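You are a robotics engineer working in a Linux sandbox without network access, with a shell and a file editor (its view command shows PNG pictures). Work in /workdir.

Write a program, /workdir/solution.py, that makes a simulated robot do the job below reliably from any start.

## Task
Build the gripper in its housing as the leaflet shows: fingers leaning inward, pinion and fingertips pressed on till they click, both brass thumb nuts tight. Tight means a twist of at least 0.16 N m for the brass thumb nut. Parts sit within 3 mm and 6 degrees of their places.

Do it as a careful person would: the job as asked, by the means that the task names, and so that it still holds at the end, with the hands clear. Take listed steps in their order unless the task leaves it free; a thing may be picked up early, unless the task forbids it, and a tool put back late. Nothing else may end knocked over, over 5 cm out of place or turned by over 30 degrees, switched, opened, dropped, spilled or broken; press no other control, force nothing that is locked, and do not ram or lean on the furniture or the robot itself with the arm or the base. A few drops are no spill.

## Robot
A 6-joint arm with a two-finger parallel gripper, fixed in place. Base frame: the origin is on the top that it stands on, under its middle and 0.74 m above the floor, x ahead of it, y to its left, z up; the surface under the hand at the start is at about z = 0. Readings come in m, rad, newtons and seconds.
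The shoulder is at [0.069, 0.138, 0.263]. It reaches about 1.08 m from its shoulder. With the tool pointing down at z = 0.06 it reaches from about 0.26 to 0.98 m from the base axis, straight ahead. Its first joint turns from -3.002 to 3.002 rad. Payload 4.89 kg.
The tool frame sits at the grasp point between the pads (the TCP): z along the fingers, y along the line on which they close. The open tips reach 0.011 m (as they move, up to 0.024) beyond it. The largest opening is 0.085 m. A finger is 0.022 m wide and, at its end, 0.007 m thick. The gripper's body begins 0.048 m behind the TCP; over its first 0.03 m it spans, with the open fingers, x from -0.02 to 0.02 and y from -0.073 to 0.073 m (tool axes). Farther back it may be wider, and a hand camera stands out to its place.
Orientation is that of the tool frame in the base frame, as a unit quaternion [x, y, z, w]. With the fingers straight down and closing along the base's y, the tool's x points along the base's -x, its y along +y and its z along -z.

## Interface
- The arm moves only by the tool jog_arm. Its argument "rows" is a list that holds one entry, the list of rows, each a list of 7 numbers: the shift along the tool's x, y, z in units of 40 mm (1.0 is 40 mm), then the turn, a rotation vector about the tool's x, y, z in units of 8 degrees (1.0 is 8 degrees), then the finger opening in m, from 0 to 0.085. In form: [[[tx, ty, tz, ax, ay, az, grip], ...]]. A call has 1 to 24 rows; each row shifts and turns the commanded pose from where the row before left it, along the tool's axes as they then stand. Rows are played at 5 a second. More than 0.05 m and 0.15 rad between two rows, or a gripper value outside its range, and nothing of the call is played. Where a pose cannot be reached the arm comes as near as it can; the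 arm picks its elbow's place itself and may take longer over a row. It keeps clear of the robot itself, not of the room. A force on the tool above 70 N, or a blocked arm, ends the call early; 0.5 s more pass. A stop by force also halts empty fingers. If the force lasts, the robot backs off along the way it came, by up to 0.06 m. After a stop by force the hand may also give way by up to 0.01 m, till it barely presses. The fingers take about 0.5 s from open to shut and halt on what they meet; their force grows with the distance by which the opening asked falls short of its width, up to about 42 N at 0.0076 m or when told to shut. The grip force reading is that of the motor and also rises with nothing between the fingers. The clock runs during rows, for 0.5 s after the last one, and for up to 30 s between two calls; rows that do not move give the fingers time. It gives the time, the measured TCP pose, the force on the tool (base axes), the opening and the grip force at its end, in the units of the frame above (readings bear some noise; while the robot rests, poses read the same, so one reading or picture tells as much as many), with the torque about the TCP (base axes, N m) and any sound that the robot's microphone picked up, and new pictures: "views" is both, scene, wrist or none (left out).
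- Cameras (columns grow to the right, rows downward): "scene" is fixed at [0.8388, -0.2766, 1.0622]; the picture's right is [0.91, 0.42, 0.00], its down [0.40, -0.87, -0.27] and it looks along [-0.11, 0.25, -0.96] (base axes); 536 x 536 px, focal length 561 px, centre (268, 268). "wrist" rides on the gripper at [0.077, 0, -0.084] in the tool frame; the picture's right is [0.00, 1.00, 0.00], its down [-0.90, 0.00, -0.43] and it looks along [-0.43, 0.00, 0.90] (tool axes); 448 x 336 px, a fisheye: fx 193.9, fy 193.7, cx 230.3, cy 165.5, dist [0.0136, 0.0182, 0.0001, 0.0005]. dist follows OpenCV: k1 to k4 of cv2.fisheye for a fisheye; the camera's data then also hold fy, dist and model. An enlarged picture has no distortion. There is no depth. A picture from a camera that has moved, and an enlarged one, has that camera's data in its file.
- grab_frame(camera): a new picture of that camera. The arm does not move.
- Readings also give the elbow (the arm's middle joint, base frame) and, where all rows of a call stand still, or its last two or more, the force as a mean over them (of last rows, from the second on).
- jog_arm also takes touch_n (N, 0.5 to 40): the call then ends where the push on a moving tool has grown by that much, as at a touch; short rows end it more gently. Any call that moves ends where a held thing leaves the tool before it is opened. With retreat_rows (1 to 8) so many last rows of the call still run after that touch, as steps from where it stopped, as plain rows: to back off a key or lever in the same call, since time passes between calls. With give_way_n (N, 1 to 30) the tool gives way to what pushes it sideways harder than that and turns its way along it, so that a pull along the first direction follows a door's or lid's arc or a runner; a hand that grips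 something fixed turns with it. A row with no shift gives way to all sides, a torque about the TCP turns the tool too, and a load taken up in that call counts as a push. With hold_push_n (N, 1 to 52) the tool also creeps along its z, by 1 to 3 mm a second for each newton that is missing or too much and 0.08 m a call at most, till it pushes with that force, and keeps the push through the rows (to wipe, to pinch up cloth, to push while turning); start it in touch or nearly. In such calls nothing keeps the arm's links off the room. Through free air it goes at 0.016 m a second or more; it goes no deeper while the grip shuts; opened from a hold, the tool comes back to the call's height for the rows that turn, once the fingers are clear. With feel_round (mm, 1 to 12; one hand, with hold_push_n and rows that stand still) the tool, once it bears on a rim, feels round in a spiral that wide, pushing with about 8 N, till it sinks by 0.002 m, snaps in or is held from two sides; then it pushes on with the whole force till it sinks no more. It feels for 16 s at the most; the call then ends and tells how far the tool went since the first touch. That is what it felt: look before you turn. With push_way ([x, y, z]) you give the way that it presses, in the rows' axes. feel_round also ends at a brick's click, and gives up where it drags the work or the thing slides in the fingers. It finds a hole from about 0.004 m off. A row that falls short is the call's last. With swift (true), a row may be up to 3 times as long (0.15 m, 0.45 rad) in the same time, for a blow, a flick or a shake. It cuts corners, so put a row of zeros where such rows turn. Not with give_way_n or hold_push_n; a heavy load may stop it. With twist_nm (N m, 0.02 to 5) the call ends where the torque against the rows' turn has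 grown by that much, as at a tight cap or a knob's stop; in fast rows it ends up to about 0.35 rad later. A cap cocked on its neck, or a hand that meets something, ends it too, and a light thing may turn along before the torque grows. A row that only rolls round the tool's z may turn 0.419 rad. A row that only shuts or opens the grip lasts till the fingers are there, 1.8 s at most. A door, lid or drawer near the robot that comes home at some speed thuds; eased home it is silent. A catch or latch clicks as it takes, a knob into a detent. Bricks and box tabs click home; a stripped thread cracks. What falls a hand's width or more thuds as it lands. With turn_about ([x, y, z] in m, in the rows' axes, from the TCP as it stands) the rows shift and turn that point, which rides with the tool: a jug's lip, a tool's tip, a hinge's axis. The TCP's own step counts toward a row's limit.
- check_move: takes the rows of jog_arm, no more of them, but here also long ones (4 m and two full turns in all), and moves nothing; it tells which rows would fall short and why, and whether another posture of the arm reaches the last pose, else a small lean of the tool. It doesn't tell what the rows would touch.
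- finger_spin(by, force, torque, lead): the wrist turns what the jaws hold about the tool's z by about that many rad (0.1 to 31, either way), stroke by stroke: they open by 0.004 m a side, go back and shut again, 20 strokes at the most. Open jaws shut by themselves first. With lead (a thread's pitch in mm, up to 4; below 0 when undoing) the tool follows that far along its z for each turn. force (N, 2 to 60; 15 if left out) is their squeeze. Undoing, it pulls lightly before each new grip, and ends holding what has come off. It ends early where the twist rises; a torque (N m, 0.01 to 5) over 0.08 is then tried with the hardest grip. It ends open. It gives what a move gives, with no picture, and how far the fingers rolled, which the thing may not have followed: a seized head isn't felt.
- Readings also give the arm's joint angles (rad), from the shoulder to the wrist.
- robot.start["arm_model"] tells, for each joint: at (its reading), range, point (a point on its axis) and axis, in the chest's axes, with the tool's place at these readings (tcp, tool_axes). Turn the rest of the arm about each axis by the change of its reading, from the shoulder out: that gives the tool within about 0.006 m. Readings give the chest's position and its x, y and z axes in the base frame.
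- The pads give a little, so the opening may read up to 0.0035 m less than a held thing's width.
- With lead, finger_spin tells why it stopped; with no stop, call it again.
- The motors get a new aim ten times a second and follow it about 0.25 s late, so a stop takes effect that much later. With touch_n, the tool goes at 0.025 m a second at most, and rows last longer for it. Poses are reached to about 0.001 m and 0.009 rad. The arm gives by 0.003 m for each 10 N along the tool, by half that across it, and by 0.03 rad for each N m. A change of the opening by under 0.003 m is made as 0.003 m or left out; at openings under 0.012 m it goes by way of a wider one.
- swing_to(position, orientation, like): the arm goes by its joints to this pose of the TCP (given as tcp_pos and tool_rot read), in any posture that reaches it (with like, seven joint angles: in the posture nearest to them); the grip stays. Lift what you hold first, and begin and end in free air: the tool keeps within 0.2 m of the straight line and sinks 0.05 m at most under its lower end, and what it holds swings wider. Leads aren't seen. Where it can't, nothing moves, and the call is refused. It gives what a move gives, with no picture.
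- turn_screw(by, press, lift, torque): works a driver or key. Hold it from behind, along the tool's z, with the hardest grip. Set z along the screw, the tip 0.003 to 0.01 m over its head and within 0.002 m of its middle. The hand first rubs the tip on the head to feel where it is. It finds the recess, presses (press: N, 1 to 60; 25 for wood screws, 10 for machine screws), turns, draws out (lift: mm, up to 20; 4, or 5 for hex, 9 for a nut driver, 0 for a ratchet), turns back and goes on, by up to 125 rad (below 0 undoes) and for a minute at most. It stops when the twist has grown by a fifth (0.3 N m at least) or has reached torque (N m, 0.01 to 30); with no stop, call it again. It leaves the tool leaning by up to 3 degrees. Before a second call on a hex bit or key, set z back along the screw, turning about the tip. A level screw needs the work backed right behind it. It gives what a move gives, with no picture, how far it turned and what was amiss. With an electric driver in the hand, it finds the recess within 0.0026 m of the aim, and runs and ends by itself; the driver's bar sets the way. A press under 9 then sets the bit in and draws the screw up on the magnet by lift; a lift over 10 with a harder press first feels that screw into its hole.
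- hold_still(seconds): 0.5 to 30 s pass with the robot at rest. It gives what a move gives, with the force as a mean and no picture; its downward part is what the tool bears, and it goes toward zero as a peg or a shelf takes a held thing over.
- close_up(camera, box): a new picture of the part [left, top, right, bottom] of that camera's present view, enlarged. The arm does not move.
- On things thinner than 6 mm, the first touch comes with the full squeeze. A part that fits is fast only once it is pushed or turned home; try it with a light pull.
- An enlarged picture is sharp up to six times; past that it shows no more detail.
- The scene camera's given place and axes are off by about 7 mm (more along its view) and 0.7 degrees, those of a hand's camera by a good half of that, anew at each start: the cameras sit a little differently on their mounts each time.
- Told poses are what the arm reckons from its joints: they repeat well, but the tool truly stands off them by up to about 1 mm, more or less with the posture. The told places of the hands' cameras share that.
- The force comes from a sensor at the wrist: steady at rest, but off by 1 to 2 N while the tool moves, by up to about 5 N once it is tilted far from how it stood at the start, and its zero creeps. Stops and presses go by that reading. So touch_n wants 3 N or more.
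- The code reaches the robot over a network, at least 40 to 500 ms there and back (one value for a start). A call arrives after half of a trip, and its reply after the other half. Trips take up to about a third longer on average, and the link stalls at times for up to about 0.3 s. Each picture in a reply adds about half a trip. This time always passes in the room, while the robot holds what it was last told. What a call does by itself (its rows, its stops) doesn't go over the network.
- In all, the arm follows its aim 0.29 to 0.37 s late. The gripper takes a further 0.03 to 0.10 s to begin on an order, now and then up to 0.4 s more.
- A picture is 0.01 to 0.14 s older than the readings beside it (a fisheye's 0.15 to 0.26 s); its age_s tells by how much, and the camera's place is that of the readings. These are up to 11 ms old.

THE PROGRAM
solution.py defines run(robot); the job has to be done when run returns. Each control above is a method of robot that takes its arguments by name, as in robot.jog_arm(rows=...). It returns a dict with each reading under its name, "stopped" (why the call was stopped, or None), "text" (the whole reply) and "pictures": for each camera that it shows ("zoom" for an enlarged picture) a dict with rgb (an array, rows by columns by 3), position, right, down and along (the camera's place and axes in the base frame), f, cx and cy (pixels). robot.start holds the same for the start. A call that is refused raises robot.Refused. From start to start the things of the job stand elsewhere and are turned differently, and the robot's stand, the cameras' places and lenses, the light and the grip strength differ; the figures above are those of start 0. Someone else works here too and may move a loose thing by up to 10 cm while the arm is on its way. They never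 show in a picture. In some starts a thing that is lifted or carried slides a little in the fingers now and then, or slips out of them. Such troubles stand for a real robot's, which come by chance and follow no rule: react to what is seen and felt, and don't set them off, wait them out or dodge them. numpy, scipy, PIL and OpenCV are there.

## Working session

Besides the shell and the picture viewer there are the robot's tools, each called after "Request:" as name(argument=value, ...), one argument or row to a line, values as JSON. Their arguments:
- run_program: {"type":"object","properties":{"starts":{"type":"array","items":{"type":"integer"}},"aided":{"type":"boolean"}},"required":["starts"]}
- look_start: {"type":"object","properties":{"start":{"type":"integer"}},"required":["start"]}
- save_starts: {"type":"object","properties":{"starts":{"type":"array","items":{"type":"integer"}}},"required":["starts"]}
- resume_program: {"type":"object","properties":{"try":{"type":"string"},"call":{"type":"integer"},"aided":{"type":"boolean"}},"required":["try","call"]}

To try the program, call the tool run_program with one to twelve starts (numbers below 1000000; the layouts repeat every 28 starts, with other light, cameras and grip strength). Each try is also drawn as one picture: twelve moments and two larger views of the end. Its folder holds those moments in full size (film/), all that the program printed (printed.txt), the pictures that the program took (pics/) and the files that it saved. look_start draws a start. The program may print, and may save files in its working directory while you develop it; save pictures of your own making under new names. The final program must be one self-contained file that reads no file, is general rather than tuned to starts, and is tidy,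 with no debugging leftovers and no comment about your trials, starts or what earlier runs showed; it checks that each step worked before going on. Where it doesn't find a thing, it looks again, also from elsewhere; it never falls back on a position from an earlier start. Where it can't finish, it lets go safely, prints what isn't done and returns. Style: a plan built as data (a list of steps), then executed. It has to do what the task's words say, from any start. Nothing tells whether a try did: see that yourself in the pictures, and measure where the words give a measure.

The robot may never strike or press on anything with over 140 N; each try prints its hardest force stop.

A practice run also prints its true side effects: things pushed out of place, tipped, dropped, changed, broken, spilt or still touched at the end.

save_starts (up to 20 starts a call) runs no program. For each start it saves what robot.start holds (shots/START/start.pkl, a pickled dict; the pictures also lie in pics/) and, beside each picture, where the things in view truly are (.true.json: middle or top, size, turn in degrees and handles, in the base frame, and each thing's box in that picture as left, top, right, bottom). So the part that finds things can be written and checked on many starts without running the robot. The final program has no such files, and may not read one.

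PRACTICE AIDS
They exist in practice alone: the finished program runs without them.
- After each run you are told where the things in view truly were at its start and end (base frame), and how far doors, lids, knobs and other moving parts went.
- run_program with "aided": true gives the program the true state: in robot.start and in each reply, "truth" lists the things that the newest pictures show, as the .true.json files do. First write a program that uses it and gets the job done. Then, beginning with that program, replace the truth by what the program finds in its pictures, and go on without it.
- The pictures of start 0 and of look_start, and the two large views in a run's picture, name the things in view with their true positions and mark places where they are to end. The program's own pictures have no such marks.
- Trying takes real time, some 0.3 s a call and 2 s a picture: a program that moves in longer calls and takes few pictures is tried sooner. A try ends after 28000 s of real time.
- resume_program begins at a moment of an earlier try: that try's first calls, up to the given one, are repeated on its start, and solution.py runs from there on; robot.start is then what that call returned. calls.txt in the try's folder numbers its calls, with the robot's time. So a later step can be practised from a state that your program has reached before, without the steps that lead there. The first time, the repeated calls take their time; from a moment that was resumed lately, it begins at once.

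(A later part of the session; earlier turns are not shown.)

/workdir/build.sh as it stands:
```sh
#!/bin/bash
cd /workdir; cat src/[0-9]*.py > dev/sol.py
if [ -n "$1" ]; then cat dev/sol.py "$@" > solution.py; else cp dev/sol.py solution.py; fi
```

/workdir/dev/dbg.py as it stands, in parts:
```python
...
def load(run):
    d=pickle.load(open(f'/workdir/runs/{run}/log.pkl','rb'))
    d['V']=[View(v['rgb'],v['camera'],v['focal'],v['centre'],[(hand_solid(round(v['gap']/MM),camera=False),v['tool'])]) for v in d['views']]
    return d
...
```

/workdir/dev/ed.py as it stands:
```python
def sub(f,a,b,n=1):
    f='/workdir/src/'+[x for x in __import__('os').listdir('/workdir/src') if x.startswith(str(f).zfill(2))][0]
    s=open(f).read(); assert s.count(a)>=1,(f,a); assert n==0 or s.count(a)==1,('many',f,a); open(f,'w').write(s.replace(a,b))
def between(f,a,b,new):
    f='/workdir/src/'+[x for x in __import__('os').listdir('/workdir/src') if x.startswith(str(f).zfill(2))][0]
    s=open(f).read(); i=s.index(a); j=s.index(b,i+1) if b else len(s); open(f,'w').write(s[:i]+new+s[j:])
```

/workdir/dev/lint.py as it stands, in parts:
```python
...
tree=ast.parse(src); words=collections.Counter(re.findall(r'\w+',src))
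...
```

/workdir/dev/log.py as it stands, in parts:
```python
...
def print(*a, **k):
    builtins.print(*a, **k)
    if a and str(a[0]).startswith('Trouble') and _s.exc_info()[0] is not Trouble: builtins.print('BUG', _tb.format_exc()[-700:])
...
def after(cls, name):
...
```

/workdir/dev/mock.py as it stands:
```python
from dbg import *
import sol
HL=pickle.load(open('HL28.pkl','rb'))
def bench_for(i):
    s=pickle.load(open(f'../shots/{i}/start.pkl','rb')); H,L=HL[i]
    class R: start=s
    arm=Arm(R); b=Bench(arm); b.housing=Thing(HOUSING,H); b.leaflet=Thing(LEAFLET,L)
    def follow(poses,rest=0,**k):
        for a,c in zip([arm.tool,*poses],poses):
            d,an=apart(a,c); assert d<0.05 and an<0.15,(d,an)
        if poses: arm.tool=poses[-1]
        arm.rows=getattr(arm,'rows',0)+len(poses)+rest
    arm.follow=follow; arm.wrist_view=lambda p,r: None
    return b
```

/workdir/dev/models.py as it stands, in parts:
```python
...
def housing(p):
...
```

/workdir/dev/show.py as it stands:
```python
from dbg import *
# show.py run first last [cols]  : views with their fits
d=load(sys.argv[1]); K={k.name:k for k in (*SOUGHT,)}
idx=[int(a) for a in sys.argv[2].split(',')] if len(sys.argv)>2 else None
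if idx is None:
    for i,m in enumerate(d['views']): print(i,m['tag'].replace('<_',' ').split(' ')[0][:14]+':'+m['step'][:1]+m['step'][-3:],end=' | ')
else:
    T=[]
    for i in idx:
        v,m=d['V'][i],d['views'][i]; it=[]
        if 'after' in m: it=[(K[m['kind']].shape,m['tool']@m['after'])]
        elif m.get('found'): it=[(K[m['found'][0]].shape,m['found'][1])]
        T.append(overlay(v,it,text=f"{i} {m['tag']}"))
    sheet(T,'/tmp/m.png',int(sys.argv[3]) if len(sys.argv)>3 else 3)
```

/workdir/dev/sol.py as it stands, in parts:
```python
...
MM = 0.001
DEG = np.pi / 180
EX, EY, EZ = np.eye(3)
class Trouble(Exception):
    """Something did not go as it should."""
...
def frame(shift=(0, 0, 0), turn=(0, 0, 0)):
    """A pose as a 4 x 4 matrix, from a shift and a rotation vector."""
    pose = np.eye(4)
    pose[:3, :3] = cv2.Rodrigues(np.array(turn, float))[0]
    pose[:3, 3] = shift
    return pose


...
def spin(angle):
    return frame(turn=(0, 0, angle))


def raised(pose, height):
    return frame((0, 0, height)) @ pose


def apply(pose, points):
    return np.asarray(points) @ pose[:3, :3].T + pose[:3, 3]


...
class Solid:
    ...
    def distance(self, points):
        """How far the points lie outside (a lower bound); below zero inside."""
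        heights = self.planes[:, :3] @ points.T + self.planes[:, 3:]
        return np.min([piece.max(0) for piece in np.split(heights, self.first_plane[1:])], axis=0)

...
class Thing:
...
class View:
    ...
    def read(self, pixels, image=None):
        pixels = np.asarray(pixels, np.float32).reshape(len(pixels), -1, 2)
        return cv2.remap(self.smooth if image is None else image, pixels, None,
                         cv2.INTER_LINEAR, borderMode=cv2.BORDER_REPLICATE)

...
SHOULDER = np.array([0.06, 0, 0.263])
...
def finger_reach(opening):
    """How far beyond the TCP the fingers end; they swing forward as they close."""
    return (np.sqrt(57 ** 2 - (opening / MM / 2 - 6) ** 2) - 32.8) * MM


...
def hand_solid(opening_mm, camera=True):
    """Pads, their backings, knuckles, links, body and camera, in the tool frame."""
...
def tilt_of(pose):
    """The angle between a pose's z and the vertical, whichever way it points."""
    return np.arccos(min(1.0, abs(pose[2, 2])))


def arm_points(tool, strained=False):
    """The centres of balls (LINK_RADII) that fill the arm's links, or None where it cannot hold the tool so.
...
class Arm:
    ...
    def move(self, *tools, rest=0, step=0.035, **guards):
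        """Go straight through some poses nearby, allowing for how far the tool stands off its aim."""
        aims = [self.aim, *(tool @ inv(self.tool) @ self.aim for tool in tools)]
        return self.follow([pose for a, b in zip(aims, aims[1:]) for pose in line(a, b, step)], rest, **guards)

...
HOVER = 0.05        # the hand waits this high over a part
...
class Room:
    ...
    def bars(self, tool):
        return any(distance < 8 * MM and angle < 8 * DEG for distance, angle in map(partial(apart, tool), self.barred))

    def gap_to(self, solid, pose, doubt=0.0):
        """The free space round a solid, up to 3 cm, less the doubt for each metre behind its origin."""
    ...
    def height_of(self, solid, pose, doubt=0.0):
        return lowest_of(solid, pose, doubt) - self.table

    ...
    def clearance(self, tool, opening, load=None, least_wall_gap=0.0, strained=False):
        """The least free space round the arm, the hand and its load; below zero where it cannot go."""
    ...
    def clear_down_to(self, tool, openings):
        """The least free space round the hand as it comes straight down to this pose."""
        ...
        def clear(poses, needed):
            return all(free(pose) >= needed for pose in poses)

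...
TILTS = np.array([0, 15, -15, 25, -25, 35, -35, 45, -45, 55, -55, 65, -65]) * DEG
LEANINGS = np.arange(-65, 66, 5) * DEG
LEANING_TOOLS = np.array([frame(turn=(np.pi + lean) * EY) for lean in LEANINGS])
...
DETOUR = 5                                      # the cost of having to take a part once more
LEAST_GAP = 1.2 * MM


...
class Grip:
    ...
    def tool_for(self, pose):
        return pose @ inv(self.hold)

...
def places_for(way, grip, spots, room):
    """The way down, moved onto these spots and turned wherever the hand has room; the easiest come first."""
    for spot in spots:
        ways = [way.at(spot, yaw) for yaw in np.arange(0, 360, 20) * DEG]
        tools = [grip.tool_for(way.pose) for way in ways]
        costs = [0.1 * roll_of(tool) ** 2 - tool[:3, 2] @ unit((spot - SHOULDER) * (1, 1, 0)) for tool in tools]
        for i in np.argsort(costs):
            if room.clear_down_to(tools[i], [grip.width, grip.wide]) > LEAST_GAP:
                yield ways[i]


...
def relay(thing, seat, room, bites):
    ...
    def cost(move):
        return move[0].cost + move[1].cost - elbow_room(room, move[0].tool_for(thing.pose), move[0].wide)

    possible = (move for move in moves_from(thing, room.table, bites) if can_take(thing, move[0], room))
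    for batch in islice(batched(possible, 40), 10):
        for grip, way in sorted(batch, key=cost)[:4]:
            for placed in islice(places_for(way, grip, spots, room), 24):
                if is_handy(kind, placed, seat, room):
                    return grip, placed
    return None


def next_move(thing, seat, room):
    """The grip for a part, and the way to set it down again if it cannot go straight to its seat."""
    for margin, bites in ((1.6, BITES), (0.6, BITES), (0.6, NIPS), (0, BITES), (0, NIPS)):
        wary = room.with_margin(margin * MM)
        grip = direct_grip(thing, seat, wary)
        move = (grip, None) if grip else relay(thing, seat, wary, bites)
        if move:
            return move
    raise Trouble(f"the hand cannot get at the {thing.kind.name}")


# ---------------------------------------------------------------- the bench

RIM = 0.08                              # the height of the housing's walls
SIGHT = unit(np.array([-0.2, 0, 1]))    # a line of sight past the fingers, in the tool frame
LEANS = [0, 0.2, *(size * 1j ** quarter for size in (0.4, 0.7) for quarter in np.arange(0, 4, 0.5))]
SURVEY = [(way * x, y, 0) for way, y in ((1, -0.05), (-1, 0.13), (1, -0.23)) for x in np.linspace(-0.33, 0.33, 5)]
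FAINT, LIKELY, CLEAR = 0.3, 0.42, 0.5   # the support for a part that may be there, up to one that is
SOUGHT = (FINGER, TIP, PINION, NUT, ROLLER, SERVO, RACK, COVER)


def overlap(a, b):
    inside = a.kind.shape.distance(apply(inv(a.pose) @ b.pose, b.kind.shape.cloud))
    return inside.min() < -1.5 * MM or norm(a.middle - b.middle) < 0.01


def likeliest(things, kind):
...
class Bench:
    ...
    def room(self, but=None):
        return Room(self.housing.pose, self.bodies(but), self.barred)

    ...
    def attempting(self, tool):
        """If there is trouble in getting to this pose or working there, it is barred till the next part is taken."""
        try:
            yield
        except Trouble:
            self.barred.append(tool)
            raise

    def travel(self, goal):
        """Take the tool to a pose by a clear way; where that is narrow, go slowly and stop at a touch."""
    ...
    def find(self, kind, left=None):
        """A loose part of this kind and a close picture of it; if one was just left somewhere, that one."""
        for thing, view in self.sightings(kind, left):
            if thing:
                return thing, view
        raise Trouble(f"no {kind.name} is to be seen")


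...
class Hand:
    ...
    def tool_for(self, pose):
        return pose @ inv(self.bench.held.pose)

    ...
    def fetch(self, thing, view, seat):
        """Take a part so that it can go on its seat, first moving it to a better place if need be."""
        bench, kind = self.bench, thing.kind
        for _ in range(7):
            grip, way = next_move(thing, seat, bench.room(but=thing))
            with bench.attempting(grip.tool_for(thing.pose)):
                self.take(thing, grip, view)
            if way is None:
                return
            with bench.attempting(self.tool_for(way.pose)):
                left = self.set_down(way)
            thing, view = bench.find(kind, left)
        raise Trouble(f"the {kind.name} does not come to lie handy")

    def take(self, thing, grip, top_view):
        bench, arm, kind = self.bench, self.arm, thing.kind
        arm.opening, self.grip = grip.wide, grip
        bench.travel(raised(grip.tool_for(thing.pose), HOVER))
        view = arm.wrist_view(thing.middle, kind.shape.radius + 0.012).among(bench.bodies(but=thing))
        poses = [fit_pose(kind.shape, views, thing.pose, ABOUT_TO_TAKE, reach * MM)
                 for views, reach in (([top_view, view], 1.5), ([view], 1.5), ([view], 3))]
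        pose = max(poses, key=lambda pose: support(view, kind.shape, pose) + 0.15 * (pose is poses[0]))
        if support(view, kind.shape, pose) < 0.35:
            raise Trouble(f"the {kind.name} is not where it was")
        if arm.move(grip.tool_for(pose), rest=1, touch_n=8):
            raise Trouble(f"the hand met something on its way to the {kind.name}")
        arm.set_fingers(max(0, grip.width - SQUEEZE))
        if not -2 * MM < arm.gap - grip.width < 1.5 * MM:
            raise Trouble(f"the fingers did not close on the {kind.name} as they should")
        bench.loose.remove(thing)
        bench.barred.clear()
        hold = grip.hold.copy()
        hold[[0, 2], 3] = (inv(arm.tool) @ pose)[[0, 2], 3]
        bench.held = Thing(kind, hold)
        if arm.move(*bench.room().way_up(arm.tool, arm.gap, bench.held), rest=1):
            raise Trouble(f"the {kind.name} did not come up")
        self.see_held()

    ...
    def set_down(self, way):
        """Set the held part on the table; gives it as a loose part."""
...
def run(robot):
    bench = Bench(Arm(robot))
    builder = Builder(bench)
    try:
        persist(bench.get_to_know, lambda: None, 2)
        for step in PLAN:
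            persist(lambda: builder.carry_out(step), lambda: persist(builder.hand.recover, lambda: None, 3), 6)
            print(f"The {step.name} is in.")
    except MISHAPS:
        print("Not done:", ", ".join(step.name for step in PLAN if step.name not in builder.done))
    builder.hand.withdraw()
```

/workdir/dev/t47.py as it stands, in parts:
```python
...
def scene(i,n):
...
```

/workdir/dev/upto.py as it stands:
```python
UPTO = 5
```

```bash
cd /workdir/dev; cat > /tmp/e1.py <<'E'
from ed import *
sub(65,'''    """The grip for a part, and the way to set it down again if it cannot go straight to its seat."""
''','''    """The grip for a part and, if it cannot go straight to its seat, the way to set it down again; or no grip."""
''')
sub(65,'''            return move
    raise Trouble(f"the hand cannot get at the {thing.kind.name}")
''','''            return move
    return None, None


def slides_for(thing, room):
    """The ways (lists of shifts) to slide a part over the table; those that end most in the open come first."""
    shape, least = thing.kind.shape, min(room.gap_to(*thing.body), 2 * MM) - 0.5 * MM
    slides = [[frame(apply(spin(heading), length * EX)) for length in np.linspace(0, 0.05, 6)] for heading in HEADINGS]
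    slides = [slide for slide in slides if all(room.gap_to(shape, shift @ thing.pose) > least for shift in slide)]
    return sorted(slides, key=lambda slide: -room.tree.query(apply(slide[-1] @ thing.pose, shape.cloud))[0].min())


def way_to_drag(thing, room):
    """For a part that cannot be gripped: a pose with the shut fingers on it, and the shift that draws it clear."""
    shape = thing.kind.shape
    points = apply(thing.pose, shape.cloud)
    points = points[np.argsort(-points[:, 2])]
    tops = points[np.unique(np.round(points[:, :2] / (shape.radius / 3)), axis=0, return_index=True)[1]]
    tops = tops[np.argsort(norm((tops - apply(thing.pose, shape.mass_centre))[:, :2], axis=1))]

    def off_part(tool):
        return hand_solid(0).distance(apply(inv(tool), points)).min()

    def is_free(tool):
        over = raised(tool, SKIM)
        return off_part(over) > MM and min(room.clearance(tool, 0), room.clearance(over, 0)) > 2 * MM

    slides = slides_for(thing, room)[:4] if room.height_of(*thing.body) < 3 * MM else []
    for top, tilt, heading in product(tops[:16], TILTS[::2], HEADINGS):
        lowest_edge = (-9.5 * MM * np.sign(tilt), 0, finger_reach(0))
        tool = frame(top, heading * EZ) @ frame(turn=(np.pi + tilt) * EY) @ inv(frame(lowest_edge))
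        if off_part(tool) > -1.5 * MM and not room.bars(tool) and is_free(tool):
            for slide in slides:
                if all(is_free(shift @ tool) for shift in slide) and room.clear_down_to(slide[-1] @ tool, [0]) > 2 * MM:
                    return tool, slide[-1]
    raise Trouble(f"the hand cannot get at the {thing.kind.name}")
''')
sub(65,'''LEANINGS = np''','''HEADINGS = np.arange(0, 360, 20) * DEG
LEANINGS = np''')
sub(65,'''for yaw in np.arange(0, 360, 20) * DEG]''','''for yaw in HEADINGS]''')
sub(65,'''LEAST_GAP = 1.2 * MM
''','''SKIM = 5 * MM                                   # the fingers pass this high over a part to be dragged
LEAST_GAP = 1.2 * MM
''')
sub(80,'''            with bench.attempting(grip.tool_for(thing.pose)):
                self.take(thing, grip, view)
            if way is None:
                return
            with bench.attempting(self.tool_for(way.pose)):
                left = self.set_down(way)
            thing, view = bench.find(kind, left)
''','''            if grip is None:
                self.drag(thing)
            else:
                with bench.attempting(grip.tool_for(thing.pose)):
                    self.take(thing, grip, view)
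                if way is None:
                    return
                with bench.attempting(self.tool_for(way.pose)):
                    thing = self.set_down(way)
            thing, view = bench.find(kind, thing)
''')
sub(80,'''    def take(self, thing, grip, top_view):
''','''    def drag(self, thing):
        """Draw a part into the open, with the shut fingers pressed lightly on top of it."""
        bench, arm = self.bench, self.arm
        touch, shift = way_to_drag(thing, bench.room(but=thing))
        arm.opening, over = 0, raised(touch, SKIM)
        with bench.attempting(touch):
            bench.travel(raised(shift @ touch, HOVER))
            if not arm.move(shift @ over, over, rest=2, touch_n=8):
                arm.move(raised(touch, -3 * MM), step=MM, touch_n=3)
                pressed = raised(arm.tool, -1.5 * MM)
                arm.move(pressed, pressed, shift @ pressed, step=3 * MM, touch_n=15)
                thing.pose = frame((arm.tool - pressed)[:3, 3] * (1, 1, 0)) @ thing.pose
            if arm.move(raised(arm.tool, SKIM), shift @ over, raised(shift @ touch, HOVER), touch_n=12):
                raise Trouble(f"the hand met something as it left the {thing.kind.name}")

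    def take(self, thing, grip, top_view):
''')
E
python -c "exec(open('/tmp/e1.py').read())"; cd ..; ./build.sh dev/log.py; cd dev; python lint.py; cat > t48.py <<'E'
from t47 import *
cases=[o for s in (1,2) for o in pickle.load(open(f'/tmp/drops{s}.pkl','rb')) if not o[-1]]
for i,n,pose,rest,ok in cases:
    b,seat,th=scene(i,n); t=Thing(th.kind,pose); room=b.room(); H=b.housing.pose; t0=time.time()
    s='%s rest %d at %s'%(t.kind.name,rest,(apply(inv(H),t.middle)/MM).round())
    try:
        tool,shift=way_to_drag(t,room); s+=' tilt %.0f cam up %.1f shift %s touch %s'%(tilt_of(tool)/DEG,tool[2,0],(H[:3,:3].T@shift[:3,3]/MM).round(),((apply(tool,(0,0,finger_reach(0)))-t.middle)/MM).round())
        s+=' %.0fs'%(time.time()-t0)
        t.pose=shift@t.pose; s+=' then '+str(next_move(t,seat,room)[0] is not None)
    except Trouble: s+=' NO %.0fs'%(time.time()-t0)
    print(s,flush=True)
E
timeout 560 python t48.py 1; ls ..; cat ../resume.py mkdrop.py drop.py dropcfg.py
```

```text
stored only set()
unknown attr set()
long [] lines 2246
thumb nut rest 1 at [58. 26. 11.] NO 17s
pinion rest 0 at [-76.  15.   5.] NO 14s
fingertip rest 1 at [-59.  29.   8.] NO 22s
thumb nut rest 3 at [67. 30.  7.] NO 21s
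fingertip rest 3 at [-64. -18.  11.] NO 16s
fingertip rest 2 at [ 60. -17.  10.] NO 19s
servo rest 1 at [ 69. -48.  20.] tilt 55 cam up -0.8 shift [ 38. -32.   0.] touch [ 1.  5. 28.] 1s then True
fingertip rest 0 at [-65.  -6.  11.] NO 17s
thumb nut rest 2 at [ 68. -12.  10.] NO 10s
thumb nut rest 0 at [39. 43.  7.] NO 15s
rack rest 2 at [ 54. 119.   8.] tilt 15 cam up -0.3 shift [-50.  -4.   0.] touch [-24.  13.  12.] 0s then True
thumb nut rest 3 at [-30. -54.   7.] NO 20s
thumb nut rest 3 at [26. 54.  7.] NO 20s
fingertip rest 0 at [-11.  54.  11.] NO 21s
fingertip rest 2 at [-54.  19.   9.] NO 21s
thumb nut rest 1 at [ 11. -71.  11.] tilt 35 cam up -0.6 shift [ 41. -28.   0.] touch [ 9.  3. 16.] 1s then True
build.sh
dev
mont.py
pics
resume.py
runs
shots
solution.py
src
start0
import sys,pickle,base64
d=pickle.load(open(f'/workdir/runs/{sys.argv[1]}/log.pkl','rb')); c=d['check'][sys.argv[2]]
open('/workdir/dev/blob.py','w').write('BLOB = %r\n'%base64.b64encode(c).decode()+('SLIPPED = %s\n'%sys.argv[3] if len(sys.argv)>3 else ''))
print('resume',sys.argv[1],'call',pickle.loads(c)['n'])
import sys
names=['servo','pinion','first rack','second rack','cover plate','first thumb nut','second thumb nut','first finger','second finger','first fingertip','second fingertip']
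open('/workdir/dev/dropcfg.py','w').write('SEED = %s\nDROPS = %r\n'%(sys.argv[2],{n:m for n,m in zip(names,sys.argv[1]) if m!='-'}))


# ---- dev: injected drops.  DROPS = {step name: 'h' (over the housing) | 't' (over the table)}
_rng = np.random.default_rng(SEED)
_lu = Builder.line_up
def _line_up(self, step, seat):
    mode = DROPS.pop(step.name, None)
    if mode:
        b, hand, arm = self.bench, self.hand, self.arm
        if mode == 'h':
            goal = raised(seat, max(step.depth * MM, b.table + RIM - seat[2, 3]) + 0.018 + _rng.uniform(0, 0.025))
            tool = hand.tool_for(frame(np.r_[_rng.uniform(-0.025, 0.025, 2), 0]) @ goal) @ spin(_rng.uniform(-.3, .3))
        else:
            for _ in range(100):
                p = apply(b.housing.pose, (_rng.uniform(-.22, .22), _rng.uniform(-.2, .08), _rng.uniform(0.1, 0.17)))
                tool = rolled(p, unit(np.r_[_rng.uniform(-.6, .6, 2), -1]), _rng.uniform(-2.5, 2.5))
                if norm((p - b.housing.pose[:3, 3])[:2]) > 0.09 and b.room().clearance(tool, 0.06, b.held) > 0.02: break
        b.travel(tool)
        arm.set_fingers(hand.grip.wide + 0.01); arm.follow([], rest=4)
        print('   INJECTED', mode, (hand.carried.middle / MM).round())
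        raise Trouble('injected drop ' + mode + ' ' + step.name)
    return _lu(self, step, seat)
Builder.line_up = _line_up
SEED = 3
DROPS = {'second finger': 'h', 'first fingertip': 'h', 'second fingertip': 'h'}
```

```bash
cd /workdir/dev; cat > t49.py <<'E'
from t47 import *
import collections
cases=[o for s in (1,2) for o in pickle.load(open(f'/tmp/drops{s}.pkl','rb')) if not o[-1]]
for i,n,pose,rest,ok in cases:
    b,seat,th=scene(i,n); t=Thing(th.kind,pose); room=b.room(); H=b.housing.pose; t0=time.time()
    p=apply(inv(H),t.middle)/MM
    if abs(p[1])<29 and abs(p[0])<70: continue
    print('%s rest %d at %s'%(t.kind.name,rest,p.round()),'robot at',(apply(inv(H),SHOULDER)/MM).round()[:2],'slides',len(slides_for(t,room)))
    shape=t.kind.shape; points=apply(t.pose,shape.cloud); points=points[np.argsort(-points[:,2])]
    tops=points[np.unique(np.round(points[:,:2]/(shape.radius/3)),axis=0,return_index=True)[1]]
    tops=tops[np.argsort(norm((tops-apply(t.pose,shape.mass_centre))[:,:2],axis=1))]
    C=collections.Counter(); best=(-9,)
    for k,top in enumerate(tops):
      for tilt,heading in product(TILTS,HEADINGS):
        tool=frame(top,heading*EZ)@frame(turn=(np.pi+tilt)*EY)@inv(frame((-9.5*MM*np.sign(tilt),0,finger_reach(0))))
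        if arm_points(tool) is None: C['reach']+=1; continue
        if hand_solid(0).distance(apply(inv(tool),points)).min()<-1.5*MM: C['part']+=1; continue
        c=room.clearance(tool,0); c2=room.clearance(raised(tool,SKIM),0) if c>0 else -1
        C['ok' if min(c,c2)>2*MM else 'skim' if c>2*MM else 'room']+=1
        best=max(best,(min(c,c2),c,k,tilt/DEG))
    print('   ',len(tops),dict(C),np.round(best,4),flush=True)
E
timeout 560 python t49.py 1
```

```text
pinion rest 0 at [-76.  15.   5.] robot at [-669. -185.] slides 5
    37 {'room': 7618, 'reach': 861, 'part': 179} [-0.  0. 25. 55.]
fingertip rest 1 at [-59.  29.   8.] robot at [-722. -247.] slides 11
    24 {'room': 4548, 'reach': 999, 'part': 69} [-1. -0. 13. 55.]
thumb nut rest 3 at [67. 30.  7.] robot at [-668.  -74.] slides 13
    31 {'room': 4113, 'reach': 1554, 'part': 1587} [-1. -0.  9. 45.]
servo rest 1 at [ 69. -48.  20.] robot at [-753. -226.] slides 6
    17 {'room': 1992, 'reach': 1396, 'ok': 289, 'part': 301} [ 0.02  0.02 14.   65.  ]
thumb nut rest 0 at [39. 43.  7.] robot at [ 656. -197.] slides 10
    32 {'room': 5817, 'reach': 1062, 'part': 603, 'ok': 6} [  0.   0.  16. -45.]
rack rest 2 at [ 54. 119.   8.] robot at [-668.  -74.] slides 5
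    18 {'part': 1468, 'reach': 773, 'ok': 705, 'room': 1264, 'skim': 2} [0.02 0.02 3.   0.  ]
thumb nut rest 3 at [-30. -54.   7.] robot at [-642.  158.] slides 7
    33 {'room': 4523, 'reach': 1148, 'part': 2051} [ 0.  0. 31. 65.]
thumb nut rest 3 at [26. 54.  7.] robot at [-708. -215.] slides 11
    29 {'room': 3949, 'reach': 1710, 'ok': 21, 'skim': 6, 'part': 1100} [ 0.01  0.01 17.   35.  ]
fingertip rest 0 at [-11.  54.  11.] robot at [-713. -130.] slides 10
    19 {'room': 3585, 'reach': 757, 'skim': 12, 'ok': 32, 'part': 60} [ 0.01  0.01 18.   55.  ]
thumb nut rest 1 at [ 11. -71.  11.] robot at [-713. -130.] slides 11
    26 {'room': 2929, 'reach': 1264, 'ok': 208, 'skim': 2, 'part': 1681} [ 0.01  0.01 17.   45.  ]
```

```bash
cd /workdir/dev; cat > /tmp/e1.py <<'E'
from ed import *
sub(65,"product(tops[:16], TILTS[::2], HEADINGS)","product(tops if slides else [], TILTS, HEADINGS)")
sub(65,"slides = slides_for(thing, room)[:4] if","slides = slides_for(thing, room)[:6] if")
sub(65,'''        over = raised(tool, SKIM)
        return off_part(over) > MM and min(room.clearance(tool, 0), room.clearance(over, 0)) > 2 * MM
''','''        over = raised(tool, SKIM)
        return off_part(over) > MM and all(room.clearance(pose, 0) > LEAST_GAP for pose in (tool, over))
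''')
sub(65,"room.clear_down_to(slide[-1] @ tool, [0]) > 2 * MM:","room.clear_down_to(slide[-1] @ tool, [0]) > MM:")
E
python -c "exec(open('/tmp/e1.py').read())"; cd ..; ./build.sh dev/log.py; cd dev; timeout 570 python t48.py 1
```

```text
thumb nut rest 1 at [58. 26. 11.] NO 20s
pinion rest 0 at [-76.  15.   5.] NO 32s
fingertip rest 1 at [-59.  29.   8.] NO 28s
thumb nut rest 3 at [67. 30.  7.] NO 29s
fingertip rest 3 at [-64. -18.  11.] NO 24s
fingertip rest 2 at [ 60. -17.  10.] NO 28s
servo rest 1 at [ 69. -48.  20.] tilt 55 cam up 0.8 shift [ 38. -32.   0.] touch [ 1.  5. 28.] 1s then True
fingertip rest 0 at [-65.  -6.  11.] NO 20s
thumb nut rest 2 at [ 68. -12.  10.] NO 15s
thumb nut rest 0 at [39. 43.  7.] tilt 35 cam up 0.6 shift [13. 48. -0.] touch [ 2. -2. 12.] 22s then True
rack rest 2 at [ 54. 119.   8.] tilt 15 cam up 0.3 shift [-50.  -4.   0.] touch [-24.  13.  12.] 0s then True
thumb nut rest 3 at [-30. -54.   7.] NO 30s
thumb nut rest 3 at [26. 54.  7.] tilt 35 cam up 0.6 shift [-29.  41.   0.] touch [-4. -1. 12.] 2s then True
fingertip rest 0 at [-11.  54.  11.] tilt 55 cam up 0.8 shift [-41.  28.  -0.] touch [ 5.  2. 19.] 11s then True
fingertip rest 2 at [-54.  19.   9.] NO 29s
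thumb nut rest 1 at [ 11. -71.  11.] tilt 25 cam up 0.4 shift [ 41. -28.   0.] touch [ 6.  8. 15.] 1s then True
```

```bash
cd /workdir; cat >> dev/log.py <<'E'
@after(Hand, 'drag')
def _(self, r, t): print('   DRAGGED', t.kind.name, 'to', (t.middle / MM).round(), 'tilt %.0f' % (tilt_of(self.arm.tool) / DEG), 'call', self.arm.robot.n)
E
python resume.py 054_start101 "second rack" 146; echo "UPTO = 4" > dev/upto.py; ./build.sh dev/log.py dev/upto.py dev/blob.py; sed -n 140,149p runs/054_start101/calls.txt
```

```text
resume 054_start101 call 136
140 298.4 s jog_arm
141 298.6 s close_up
142 302.3 s jog_arm
143 304.0 s jog_arm
144 305.6 s jog_arm
145 305.8 s close_up
146 311.0 s jog_arm
147 312.4 s jog_arm
148 314.1 s jog_arm
149 317.1 s jog_arm
```

Request:
resume_program(
  try="054_start101",
  call=146,
)

```text
start 101: the program ran to its end; ended at 513 s after 76 calls; force stops 0; side effects: none; picture: runs/055_start101/film.png
truly, at the start (base frame, m): servo middle [0.521, 0.216, 0.022], turned -93.0 degrees; toothed rack middle [0.631, 0.459, 0.016], turned -123.0 degrees; gripper finger middle [0.776, 0.456, 0.032], turned -48.0 degrees; toothed rack middle [0.53, 0.398, 0.016], turned 119.0 degrees; gripper finger middle [0.728, 0.298, 0.032], turned -130.0 degrees; cover plate middle [0.452, 0.111, 0.009], turned -42.0 degrees; pinion middle [0.674, 0.224, 0.005], turned -20.0 degrees; fingertip middle [0.938, 0.363, 0.008], turned 66.0 degrees; fingertip middle [0.811, 0.42, 0.008], turned -6.0 degrees; brass thumb nut middle [0.608, 0.201, 0.007], turned -129.0 degrees; brass thumb nut middle [0.549, 0.28, 0.007], turned 71.0 degrees; leaflet middle [0.784, 0.088, 0.133], turned -135.0 degrees; lobed disc middle [0.375, -0.021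, 0.01], turned -123.0 degrees; roller middle [0.348, 0.086, 0.008], turned -135.0 degrees; roller middle [0.316, 0.054, 0.008], turned -135.0 degrees; roller middle [0.332, 0.134, 0.008], turned -135.0 degrees
truly, at the end (base frame, m): servo middle [0.644, 0.318, 0.054], turned -135.0 degrees; toothed rack middle [0.645, 0.305, 0.086], turned 45.0 degrees; gripper finger middle [0.776, 0.456, 0.032], turned -48.0 degrees; toothed rack middle [0.658, 0.347, 0.086], turned -135.0 degrees; gripper finger middle [0.728, 0.298, 0.032], turned -130.0 degrees; cover plate middle [0.452, 0.111, 0.009], turned -42.0 degrees; pinion middle [0.651, 0.325, 0.075], turned -15.0 degrees; fingertip middle [0.938, 0.363, 0.008], turned 66.0 degrees; fingertip middle [0.811, 0.42, 0.008], turned -6.0 degrees; brass thumb nut middle [0.608, 0.201, 0.007], turned -129.0 degrees; brass thumb nut middle [0.549, 0.28, 0.007], turned 71.0 degrees; leaflet middle [0.784, 0.088, 0.133], turned -135.0 degrees; roller middle [0.332, 0.134, 0.008], turned -135.0 degrees; roller middle [0.348, 0.086, 0.008], turned -135.0 degrees; roller middle [0.301, 0.103, 0.008], turned -135.0 degrees
Trouble: the rack did not come up.
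 done 4
BUG NoneType: None
```

```bash
cd /workdir; cut -c1-200 runs/055_start101/full.txt | head -50; cd dev; python show.py 055_start101; 
```

```text
The servo is in.
The pinion is in.
The first rack is in.
loose: inger 0.71 (775 456); ertip 0.66 (810 420); b nut 0.87 (608 201); plate 0.74 (451 111); inger 0.62 (727 297); ertip 0.67 (937 363); b nut 0.75 (548 280); rack 0.54 (622 427)
== second rack call 151 t 319.6 cpu 5
   inspect rack q 0.79 -> 0.74 [621. 427.   8.] up -0.75 pic 3
   #159 jog_arm {'touch_n': 3} | stopped in row 8: the force on the tool changed by as much as was asked | {} z 41.3 F [-1.3, -0.2, 2.1] gap 0.0
   DRAGGED rack to [597. 470.   8.] tilt 25 call 161
   inspect rack q 0.24 -> 0.71 [604. 470.   8.] up -0.75 pic 5
   #169 jog_arm {} | stopped in row 3: the held thing left the tool | {} z 77.4 F [-1.0, -0.4, 0.1] gap 4.2
Trouble: the rack did not come up.
   inspect rack q 0.72 -> 0.80 [596. 444.  16.] up 1.00 pic 10
   took w15 tilt 0 [ 0.06  0.1   0.12 -0.    0.    0.12] q 0.72 gap 14.8 pic 12
   #191 jog_arm {'touch_n': 3} | stopped in row 7: the force on the tool changed by as much as was asked | {} z 27.8 F [-0.3, 0.2, 1.4] gap 14.8
   inspect rack q 0.76 -> 0.84 [565. 495.  16.] up 1.00 pic 16
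   took w12 tilt 0 [ 0.18  0.2   0.22 -0.   -0.    0.09] q 0.80 gap 12.2 pic 18
   tracked pinion [ 0.69 -0.16  0.47] pic 20
   tracked pinion [ 0.69 -0.16  0.47] pic 22
   lined [-0.17 -0.08 12.85  0.04  0.5   0.22] seen [ 0.83 -0.23 -0.35] pic 23
   #213 jog_arm {'touch_n': 4} | stopped in row 15: the force on the tool changed by as much as was asked | {} z 107.5 F [0.1, -0.6, 1.9] gap 12.2
   dab [ 0.64 -0.43  0.34] [0.1, -0.6, 1.9]
   entered [ 0.64 -0.18  0.34  0.06 -0.25 -0.28]
   measured [ 0.85  0.15  0.03  0.07 -0.21 -0.2 ] q 0.88 pic 27
The second rack is in.
The cover plate is in.
The first thumb nut is in.
The second thumb nut is in.
The first finger is in.
The second finger is in.
The first fingertip is in.
The second fingertip is in.
0 look_over<reco: | 1 spots_on_housi:sack | 2 inspect<:sack | 3 inspect<:sack | 4 inspect<:sack | 5 inspect<:sack | 6 take<:sack | 7 look_over<reco:sack | 8 spots_on_housi:sack | 9 inspect<:sack | 10 inspect<:sack | 11 take<:sack | 12 see_held<:sack | 13 set_down<fetch:sack | 14 see_held<:sack | 15 inspect<:sack | 16 inspect<:sack | 17 take<:sack | 18 see_held<:sack | 19 see_held<:sack | 20 housing_view<s:sack | 21 see_held<:sack | 22 housing_view<s:sack | 23 see_held<:sack | 24 housing_view<m:sack | 25 measure<:sack | 26 housing_view<m:sack | 27 measure<:sack | 
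```

```bash
cd /workdir/dev; python show.py 055_start101 5,6,10 3; sed -n 160,172p ../runs/055_start101/calls.txt
```

```text
160 362.3 s jog_arm
161 365.5 s jog_arm
162 368.8 s jog_arm
163 369.1 s close_up
164 372.8 s close_up
165 384.6 s jog_arm
166 384.9 s close_up
167 388.5 s jog_arm
168 390.3 s jog_arm
169 392.0 s jog_arm
170 393.3 s jog_arm
171 395.1 s jog_arm
172 398.0 s jog_arm
```

View /tmp/m.png

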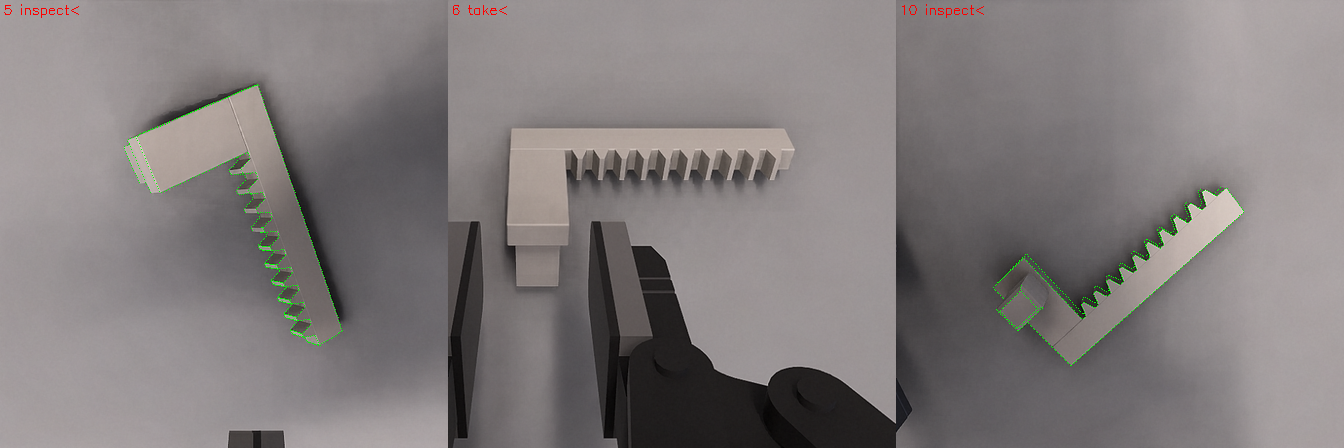

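```bash
cd /workdir/dev; cat > /tmp/e1.py <<'E'
from ed import *
sub(90,"lambda: None, 3), 6)","lambda: None, 3), 10)")
E
python -c "exec(open('/tmp/e1.py').read())"; cd ..; ./build.sh dev/log.py; cd dev; python lint.py
```

```text
stored only set()
unknown attr set()
long [] lines 2246
```

Request:
run_program(
  starts=[111,112,113,115,116,117,118,119],
)

```text
start 111: the program ran to its end; ended at 1179 s after 448 calls; force stops 0; side effects: none; picture: runs/056_start111/film.png
truly, at the start (base frame, m): servo middle [0.881, 0.01, 0.022], turned -25.0 degrees; toothed rack middle [0.989, 0.053, 0.016], turned -40.0 degrees; gripper finger middle [0.604, -0.056, 0.032], turned 113.0 degrees; toothed rack middle [0.914, 0.319, 0.016], turned -18.0 degrees; gripper finger middle [0.62, 0.1, 0.032], turned 22.0 degrees; cover plate middle [1.072, 0.224, 0.009], turned 72.0 degrees; pinion middle [0.674, 0.166, 0.005], turned 38.0 degrees; fingertip middle [0.833, 0.144, 0.008], turned 65.0 degrees; fingertip middle [0.778, 0.371, 0.008], turned 110.0 degrees; brass thumb nut middle [0.767, 0.097, 0.007], turned -127.0 degrees; brass thumb nut middle [0.821, 0.014, 0.007], turned -30.0 degrees
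truly, at the end (base frame, m): servo middle [0.82, 0.23, 0.054], turned -1.0 degrees; toothed rack middle [0.83, 0.24, 0.086], turned -179.0 degrees; gripper finger middle [0.86, 0.23, 0.11], turned -180.0 degrees; toothed rack middle [0.79, 0.22, 0.086], turned -1.0 degrees; gripper finger middle [0.76, 0.231, 0.11], turned 0.0 degrees; cover plate middle [0.809, 0.23, 0.089], turned 0.0 degrees; fingertip middle [0.767, 0.231, 0.146], turned 180.0 degrees; fingertip middle [0.854, 0.23, 0.146], turned 180.0 degrees; brass thumb nut middle [0.81, 0.184, 0.091], turned -142.0 degrees; brass thumb nut middle [0.81, 0.276, 0.091], turned -29.0 degrees; leaflet middle [0.761, 0.514, 0.133], turned -1.0 degrees; roller middle [1.17, 0.14, 0.008], turned 0.0 degrees; roller middle [1.193, 0.185, 0.008], turned 0.0 degrees; roller middle [1.215, 0.14, 0.008], turned 0.0 degrees
 done 11

start 112: the program ran to its end; ended at 1367 s after 498 calls; force stops 0; side effects: none; picture: runs/056_start112/film.png
truly, at the start (base frame, m): servo middle [0.835, 0.108, 0.022], turned -110.0 degrees; toothed rack middle [0.985, -0.258, 0.016], turned 47.0 degrees; gripper finger middle [0.546, -0.072, 0.032], turned 69.0 degrees; toothed rack middle [0.895, -0.07, 0.016], turned -162.0 degrees; gripper finger middle [0.476, -0.251, 0.032], turned -125.0 degrees; cover plate middle [1.051, -0.001, 0.009], turned -42.0 degrees; pinion middle [0.79, -0.133, 0.005], turned -107.0 degrees; fingertip middle [0.582, 0.061, 0.008], turned 58.0 degrees; fingertip middle [0.859, 0.034, 0.008], turned 134.0 degrees; brass thumb nut middle [0.913, -0.172, 0.007], turned 144.0 degrees; brass thumb nut middle [1.061, -0.103, 0.007], turned 143.0 degrees
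truly, at the end (base frame, m): servo middle [0.77, -0.02, 0.054], turned 0.0 degrees; toothed rack middle [0.781, -0.01, 0.086], turned -180.0 degrees; gripper finger middle [0.811, -0.02, 0.11], turned -180.0 degrees; toothed rack middle [0.741, -0.03, 0.086], turned 0.0 degrees; gripper finger middle [0.711, -0.02, 0.11], turned -1.0 degrees; cover plate middle [0.76, -0.02, 0.088], turned 0.0 degrees; fingertip middle [0.718, -0.02, 0.146], turned 180.0 degrees; fingertip middle [0.804, -0.02, 0.146], turned 179.0 degrees; brass thumb nut middle [0.76, -0.066, 0.091], turned 120.0 degrees; brass thumb nut middle [0.76, 0.026, 0.091], turned 155.0 degrees; leaflet middle [0.757, 0.256, 0.133], turned -1.0 degrees; roller middle [1.12, -0.11, 0.008], turned 0.0 degrees; roller middle [1.143, -0.065, 0.008], turned 0.0 degrees; roller middle [1.165, -0.11, 0.008], turned 0.0 degrees; roller middle [1.188, -0.065, 0.008], turned 0.0 degrees
Trouble: the fingertip did not come up.
 done 11
BUG NoneType: None

start 113: the program ran to its end; ended at 45 s after 12 calls; force stops 0; side effects: none; picture: runs/056_start113/film.png
truly, at the start (base frame, m): servo middle [0.371, -0.384, 0.022], turned 50.0 degrees; toothed rack middle [0.672, -0.476, 0.016], turned 135.0 degrees; gripper finger middle [0.532, -0.058, 0.032], turned -44.0 degrees; toothed rack middle [0.573, -0.469, 0.016], turned 142.0 degrees; gripper finger middle [0.321, -0.352, 0.032], turned 171.0 degrees; cover plate middle [0.845, -0.411, 0.009], turned 163.0 degrees; pinion middle [0.648, -0.236, 0.005], turned -75.0 degrees; fingertip middle [0.512, -0.27, 0.008], turned 43.0 degrees; fingertip middle [0.758, -0.267, 0.008], turned 86.0 degrees; brass thumb nut middle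 [0.599, -0.56, 0.007], turned -76.0 degrees; brass thumb nut middle [0.927, -0.467, 0.007], turned -101.0 degrees
truly, at the end (base frame, m): servo middle [0.371, -0.384, 0.022], turned 50.0 degrees; toothed rack middle [0.672, -0.476, 0.016], turned 135.0 degrees; gripper finger middle [0.532, -0.058, 0.032], turned -44.0 degrees; toothed rack middle [0.573, -0.469, 0.016], turned 142.0 degrees; gripper finger middle [0.321, -0.352, 0.032], turned 171.0 degrees; cover plate middle [0.845, -0.411, 0.009], turned 163.0 degrees; pinion middle [0.648, -0.236, 0.005], turned -75.0 degrees; fingertip middle [0.512, -0.27, 0.008], turned 43.0 degrees; fingertip middle [0.758, -0.267, 0.008], turned 86.0 degrees; brass thumb nut middle [0.599, -0.56, 0.007], turned -76.0 degrees; brass thumb nut middle [0.927, -0.467, 0.007], turned -101.0 degrees
  return _methods._mean(a, axis=axis, dtype=dtype,
  ret = ret.dtype.type(ret / rcount)
Trouble: there is no clear way for the arm.
Trouble: there is no clear way for the arm.
Trouble: there is no clear way for the arm.
Trouble: there is no clear way for the arm.
Trouble: there is no clear way for the arm.
Trouble: there is no clear way for the arm.
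Trouble: there is no clear way for the arm.
Trouble: there is no clear way for the arm.
Trouble: there is no clear way for the arm.
Trouble: there is no clear way for the arm.
Not done: servo, pinion, first rack, second rack, cover plate, first thumb nut, second thumb nut, first finger, second finger, first fingertip, second fingertip
 done 0
BUG NoneType: None

start 115: the program ran to its end; ended at 69 s after 38 calls; force stops 0; side effects: none; picture: runs/056_start115/film.png
truly, at the start (base frame, m): servo middle [0.7, -0.213, 0.022], turned 127.0 degrees; toothed rack middle [1.053, -0.121, 0.016], turned -105.0 degrees; gripper finger middle [0.576, -0.251, 0.032], turned -24.0 degrees; toothed rack middle [0.987, -0.385, 0.016], turned -86.0 degrees; gripper finger middle [0.912, -0.191, 0.032], turned -175.0 degrees; cover plate middle [0.919, -0.062, 0.009], turned 100.0 degrees; pinion middle [0.633, -0.187, 0.005], turned 168.0 degrees; fingertip middle [0.611, -0.06, 0.008], turned 32.0 degrees; fingertip middle [0.764, -0.247, 0.008], turned 5.0 degrees; brass thumb nut middle [0.866, -0.353, 0.007], turned -5.0 degrees; brass thumb nut middle [0.835, 0.023, 0.007], turned -39.0 degrees; leaflet middle [0.728, 0.168, 0.133], turned 1.0 degrees
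truly, at the end (base frame, m): servo middle [0.7, -0.213, 0.022], turned 127.0 degrees; toothed rack middle [1.053, -0.121, 0.016], turned -105.0 degrees; gripper finger middle [0.576, -0.251, 0.032], turned -24.0 degrees; toothed rack middle [0.987, -0.385, 0.016], turned -86.0 degrees; gripper finger middle [0.912, -0.191, 0.032], turned -175.0 degrees; cover plate middle [0.919, -0.062, 0.009], turned 100.0 degrees; pinion middle [0.633, -0.187, 0.005], turned 168.0 degrees; fingertip middle [0.611, -0.06, 0.008], turned 32.0 degrees; fingertip middle [0.764, -0.247, 0.008], turned 5.0 degrees; brass thumb nut middle [0.866, -0.353, 0.007], turned -5.0 degrees; brass thumb nut middle [0.835, 0.023, 0.007], turned -39.0 degrees; leaflet middle [0.728, 0.168, 0.133], turned 1.0 degrees
Trouble: the pictures of the housing do not agree.
Trouble: the pictures of the housing do not agree.
Not done: servo, pinion, first rack, second rack, cover plate, first thumb nut, second thumb nut, first finger, second finger, first fingertip, second fingertip
 done 0
BUG NoneType: None

start 116: the program ran to its end; ended at 1156 s after 459 calls; force stops 0; side effects: none; picture: runs/056_start116/film.png
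truly, at the start (base frame, m): servo middle [0.427, -0.251, 0.022], turned -180.0 degrees; toothed rack middle [0.747, -0.596, 0.016], turned -81.0 degrees; gripper finger middle [0.549, -0.492, 0.032], turned -16.0 degrees; toothed rack middle [0.599, -0.583, 0.016], turned -174.0 degrees; gripper finger middle [0.612, -0.286, 0.032], turned 108.0 degrees; cover plate middle [0.772, -0.455, 0.009], turned -37.0 degrees; pinion middle [0.419, -0.399, 0.005], turned 1.0 degrees; fingertip middle [0.754, -0.329, 0.008], turned 144.0 degrees; fingertip middle [0.645, -0.235, 0.008], turned -43.0 degrees; brass thumb nut middle [0.533, -0.427, 0.007], turned -80.0 degrees; brass thumb nut middle [0.726, -0.701, 0.007], turned -108.0 degrees
truly, at the end (base frame, m): servo middle [0.672, -0.418, 0.054], turned -46.0 degrees; toothed rack middle [0.644, -0.404, 0.086], turned -46.0 degrees; gripper finger middle [0.631, -0.374, 0.11], turned -46.0 degrees; toothed rack middle [0.686, -0.417, 0.086], turned 135.0 degrees; gripper finger middle [0.7, -0.446, 0.11], turned 135.0 degrees; cover plate middle [0.665, -0.409, 0.089], turned -45.0 degrees; fingertip middle [0.696, -0.442, 0.145], turned 135.0 degrees; fingertip middle [0.635, -0.379, 0.146], turned 135.0 degrees; brass thumb nut middle [0.697, -0.378, 0.091], turned -131.0 degrees; brass thumb nut middle [0.632, -0.443, 0.091], turned -136.0 degrees; leaflet middle [0.893, -0.266, 0.133], turned -43.0 degrees; roller middle [0.856, -0.728, 0.008], turned -45.0 degrees; roller middle [0.904, -0.713, 0.008], turned -45.0 degrees; roller middle [0.887, -0.76, 0.008], turned -45.0 degrees; roller middle [0.935, -0.745, 0.008], turned -45.0 degrees
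Trouble: the thumb nut is not where it was.
 done 11
BUG NoneType: None

start 117: the program ran to its end; ended at 1325 s after 523 calls; force stops 0; side effects: none; picture: runs/056_start117/film.png
truly, at the start (base frame, m): servo middle [0.726, 0.007, 0.022], turned -98.0 degrees; toothed rack middle [0.736, -0.107, 0.016], turned 168.0 degrees; gripper finger middle [0.466, 0.166, 0.032], turned -18.0 degrees; toothed rack middle [0.938, -0.009, 0.016], turned -161.0 degrees; gripper finger middle [0.563, -0.118, 0.032], turned 144.0 degrees; cover plate middle [0.857, 0.121, 0.009], turned -144.0 degrees; pinion middle [0.536, 0.135, 0.005], turned -50.0 degrees; fingertip middle [0.666, 0.035, 0.008], turned -74.0 degrees; fingertip middle [0.609, 0.156, 0.008], turned -54.0 degrees; brass thumb nut middle [1.04, 0.077, 0.007], turned -98.0 degrees; brass thumb nut middle [1.083, 0.158, 0.007], turned 104.0 degrees
truly, at the end (base frame, m): servo middle [0.72, 0.13, 0.054], turned 0.0 degrees; toothed rack middle [0.69, 0.12, 0.086], turned 0.0 degrees; gripper finger middle [0.76, 0.131, 0.11], turned -180.0 degrees; toothed rack middle [0.73, 0.141, 0.086], turned -179.0 degrees; gripper finger middle [0.66, 0.13, 0.11], turned 0.0 degrees; cover plate middle [0.71, 0.129, 0.089], turned -180.0 degrees; fingertip middle [0.666, 0.13, 0.146], turned 180.0 degrees; fingertip middle [0.754, 0.131, 0.146], turned 180.0 degrees; brass thumb nut middle [0.71, 0.176, 0.091], turned -121.0 degrees; brass thumb nut middle [0.71, 0.084, 0.091], turned 85.0 degrees; leaflet middle [0.793, 0.356, 0.133], turned -16.0 degrees; roller middle [1.07, 0.04, 0.008], turned 0.0 degrees; roller middle [1.093, 0.085, 0.008], turned 0.0 degrees; roller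 middle [1.115, 0.04, 0.008], turned 0.0 degrees
Trouble: the rack is not where it was.
   SLID [-0.72 -0.12 -0.65  0.    0.    0.03] q 0.83 gap 12.1 pic 82
   SLID [-2.09  0.03  0.61 -0.   -1.27  0.01] q 0.95 gap 18.3 pic 178
   SLID [-2.11 -0.03  2.73 -0.    0.51 -0.01] q 0.75 gap 28.8 pic 196
 done 11
BUG NoneType: None

start 118: the program ran to its end; ended at 1289 s after 482 calls; force stops 0; side effects: none; picture: runs/056_start118/film.png
truly, at the start (base frame, m): servo middle [0.092, -0.712, 0.022], turned 158.0 degrees; toothed rack middle [0.152, -0.843, 0.016], turned 160.0 degrees; gripper finger middle [0.307, -0.553, 0.032], turned -179.0 degrees; toothed rack middle [0.287, -0.872, 0.016], turned -30.0 degrees; gripper finger middle [0.146, -0.776, 0.032], turned 76.0 degrees; cover plate middle [0.082, -0.598, 0.009], turned -29.0 degrees; pinion middle [0.328, -0.422, 0.005], turned -13.0 degrees; fingertip middle [0.296, -0.49, 0.008], turned 91.0 degrees; fingertip middle [0.194, -0.597, 0.008], turned -16.0 degrees; brass thumb nut middle [0.171, -0.97, 0.007], turned 34.0 degrees; brass thumb nut middle [0.35, -0.803, 0.007], turned -123.0 degrees
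truly, at the end (base frame, m): servo middle [0.23, -0.72, 0.054], turned -91.0 degrees; toothed rack middle [0.241, -0.731, 0.086], turned 90.0 degrees; gripper finger middle [0.23, -0.761, 0.11], turned 90.0 degrees; toothed rack middle [0.22, -0.69, 0.086], turned -90.0 degrees; gripper finger middle [0.231, -0.661, 0.11], turned -90.0 degrees; cover plate middle [0.23, -0.709, 0.089], turned -90.0 degrees; fingertip middle [0.23, -0.754, 0.146], turned 90.0 degrees; fingertip middle [0.231, -0.667, 0.146], turned 91.0 degrees; brass thumb nut middle [0.276, -0.71, 0.091], turned 11.0 degrees; brass thumb nut middle [0.184, -0.71, 0.091], turned -168.0 degrees; leaflet middle [0.496, -0.778, 0.133], turned -94.0 degrees; roller middle [0.14, -1.07, 0.008], turned -90.0 degrees; roller middle [0.185, -1.093, 0.008], turned -90.0 degrees; roller middle [0.14, -1.115, 0.008], turned -90.0 degrees
   SLID [-0.1   0.34 -0.76 -0.   -0.   -0.06] q 0.79 gap 12.0 pic 55
Trouble: the fingers did not close on the cover plate as they should.
 done 11

start 119: the program ran to its end; ended at 1253 s after 458 calls; force stops 0; side effects: none; picture: runs/056_start119/film.png
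truly, at the start (base frame, m): servo middle [0.549, -0.392, 0.022], turned 30.0 degrees; toothed rack middle [0.571, -0.615, 0.016], turned 139.0 degrees; gripper finger middle [0.594, -0.458, 0.032], turned 161.0 degrees; toothed rack middle [0.832, -0.61, 0.016], turned -152.0 degrees; gripper finger middle [0.504, -0.225, 0.032], turned -70.0 degrees; cover plate middle [0.726, -0.321, 0.009], turned -160.0 degrees; pinion middle [0.593, -0.214, 0.005], turned -159.0 degrees; fingertip middle [0.531, -0.315, 0.008], turned 80.0 degrees; fingertip middle [0.412, -0.339, 0.008], turned 29.0 degrees; brass thumb nut middle [0.633, -0.538, 0.007], turned -127.0 degrees; brass thumb nut middle [0.715, -0.658, 0.007], turned -118.0 degrees
truly, at the end (base frame, m): servo middle [0.672, -0.417, 0.054], turned -46.0 degrees; toothed rack middle [0.686, -0.417, 0.086], turned 135.0 degrees; gripper finger middle [0.63, -0.374, 0.11], turned -45.0 degrees; toothed rack middle [0.644, -0.403, 0.086], turned -45.0 degrees; gripper finger middle [0.701, -0.446, 0.11], turned 135.0 degrees; cover plate middle [0.665, -0.41, 0.089], turned 135.0 degrees; fingertip middle [0.696, -0.441, 0.146], turned 135.0 degrees; fingertip middle [0.635, -0.379, 0.146], turned 135.0 degrees; brass thumb nut middle [0.697, -0.378, 0.091], turned -155.0 degrees; brass thumb nut middle [0.632, -0.443, 0.091], turned -135.0 degrees; leaflet middle [0.875, -0.241, 0.133], turned -45.0 degrees; roller middle [0.856, -0.728, 0.008], turned -45.0 degrees; roller middle [0.904, -0.713, 0.008], turned -45.0 degrees; roller middle [0.887, -0.76, 0.008], turned -45.0 degrees
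 done 11
```

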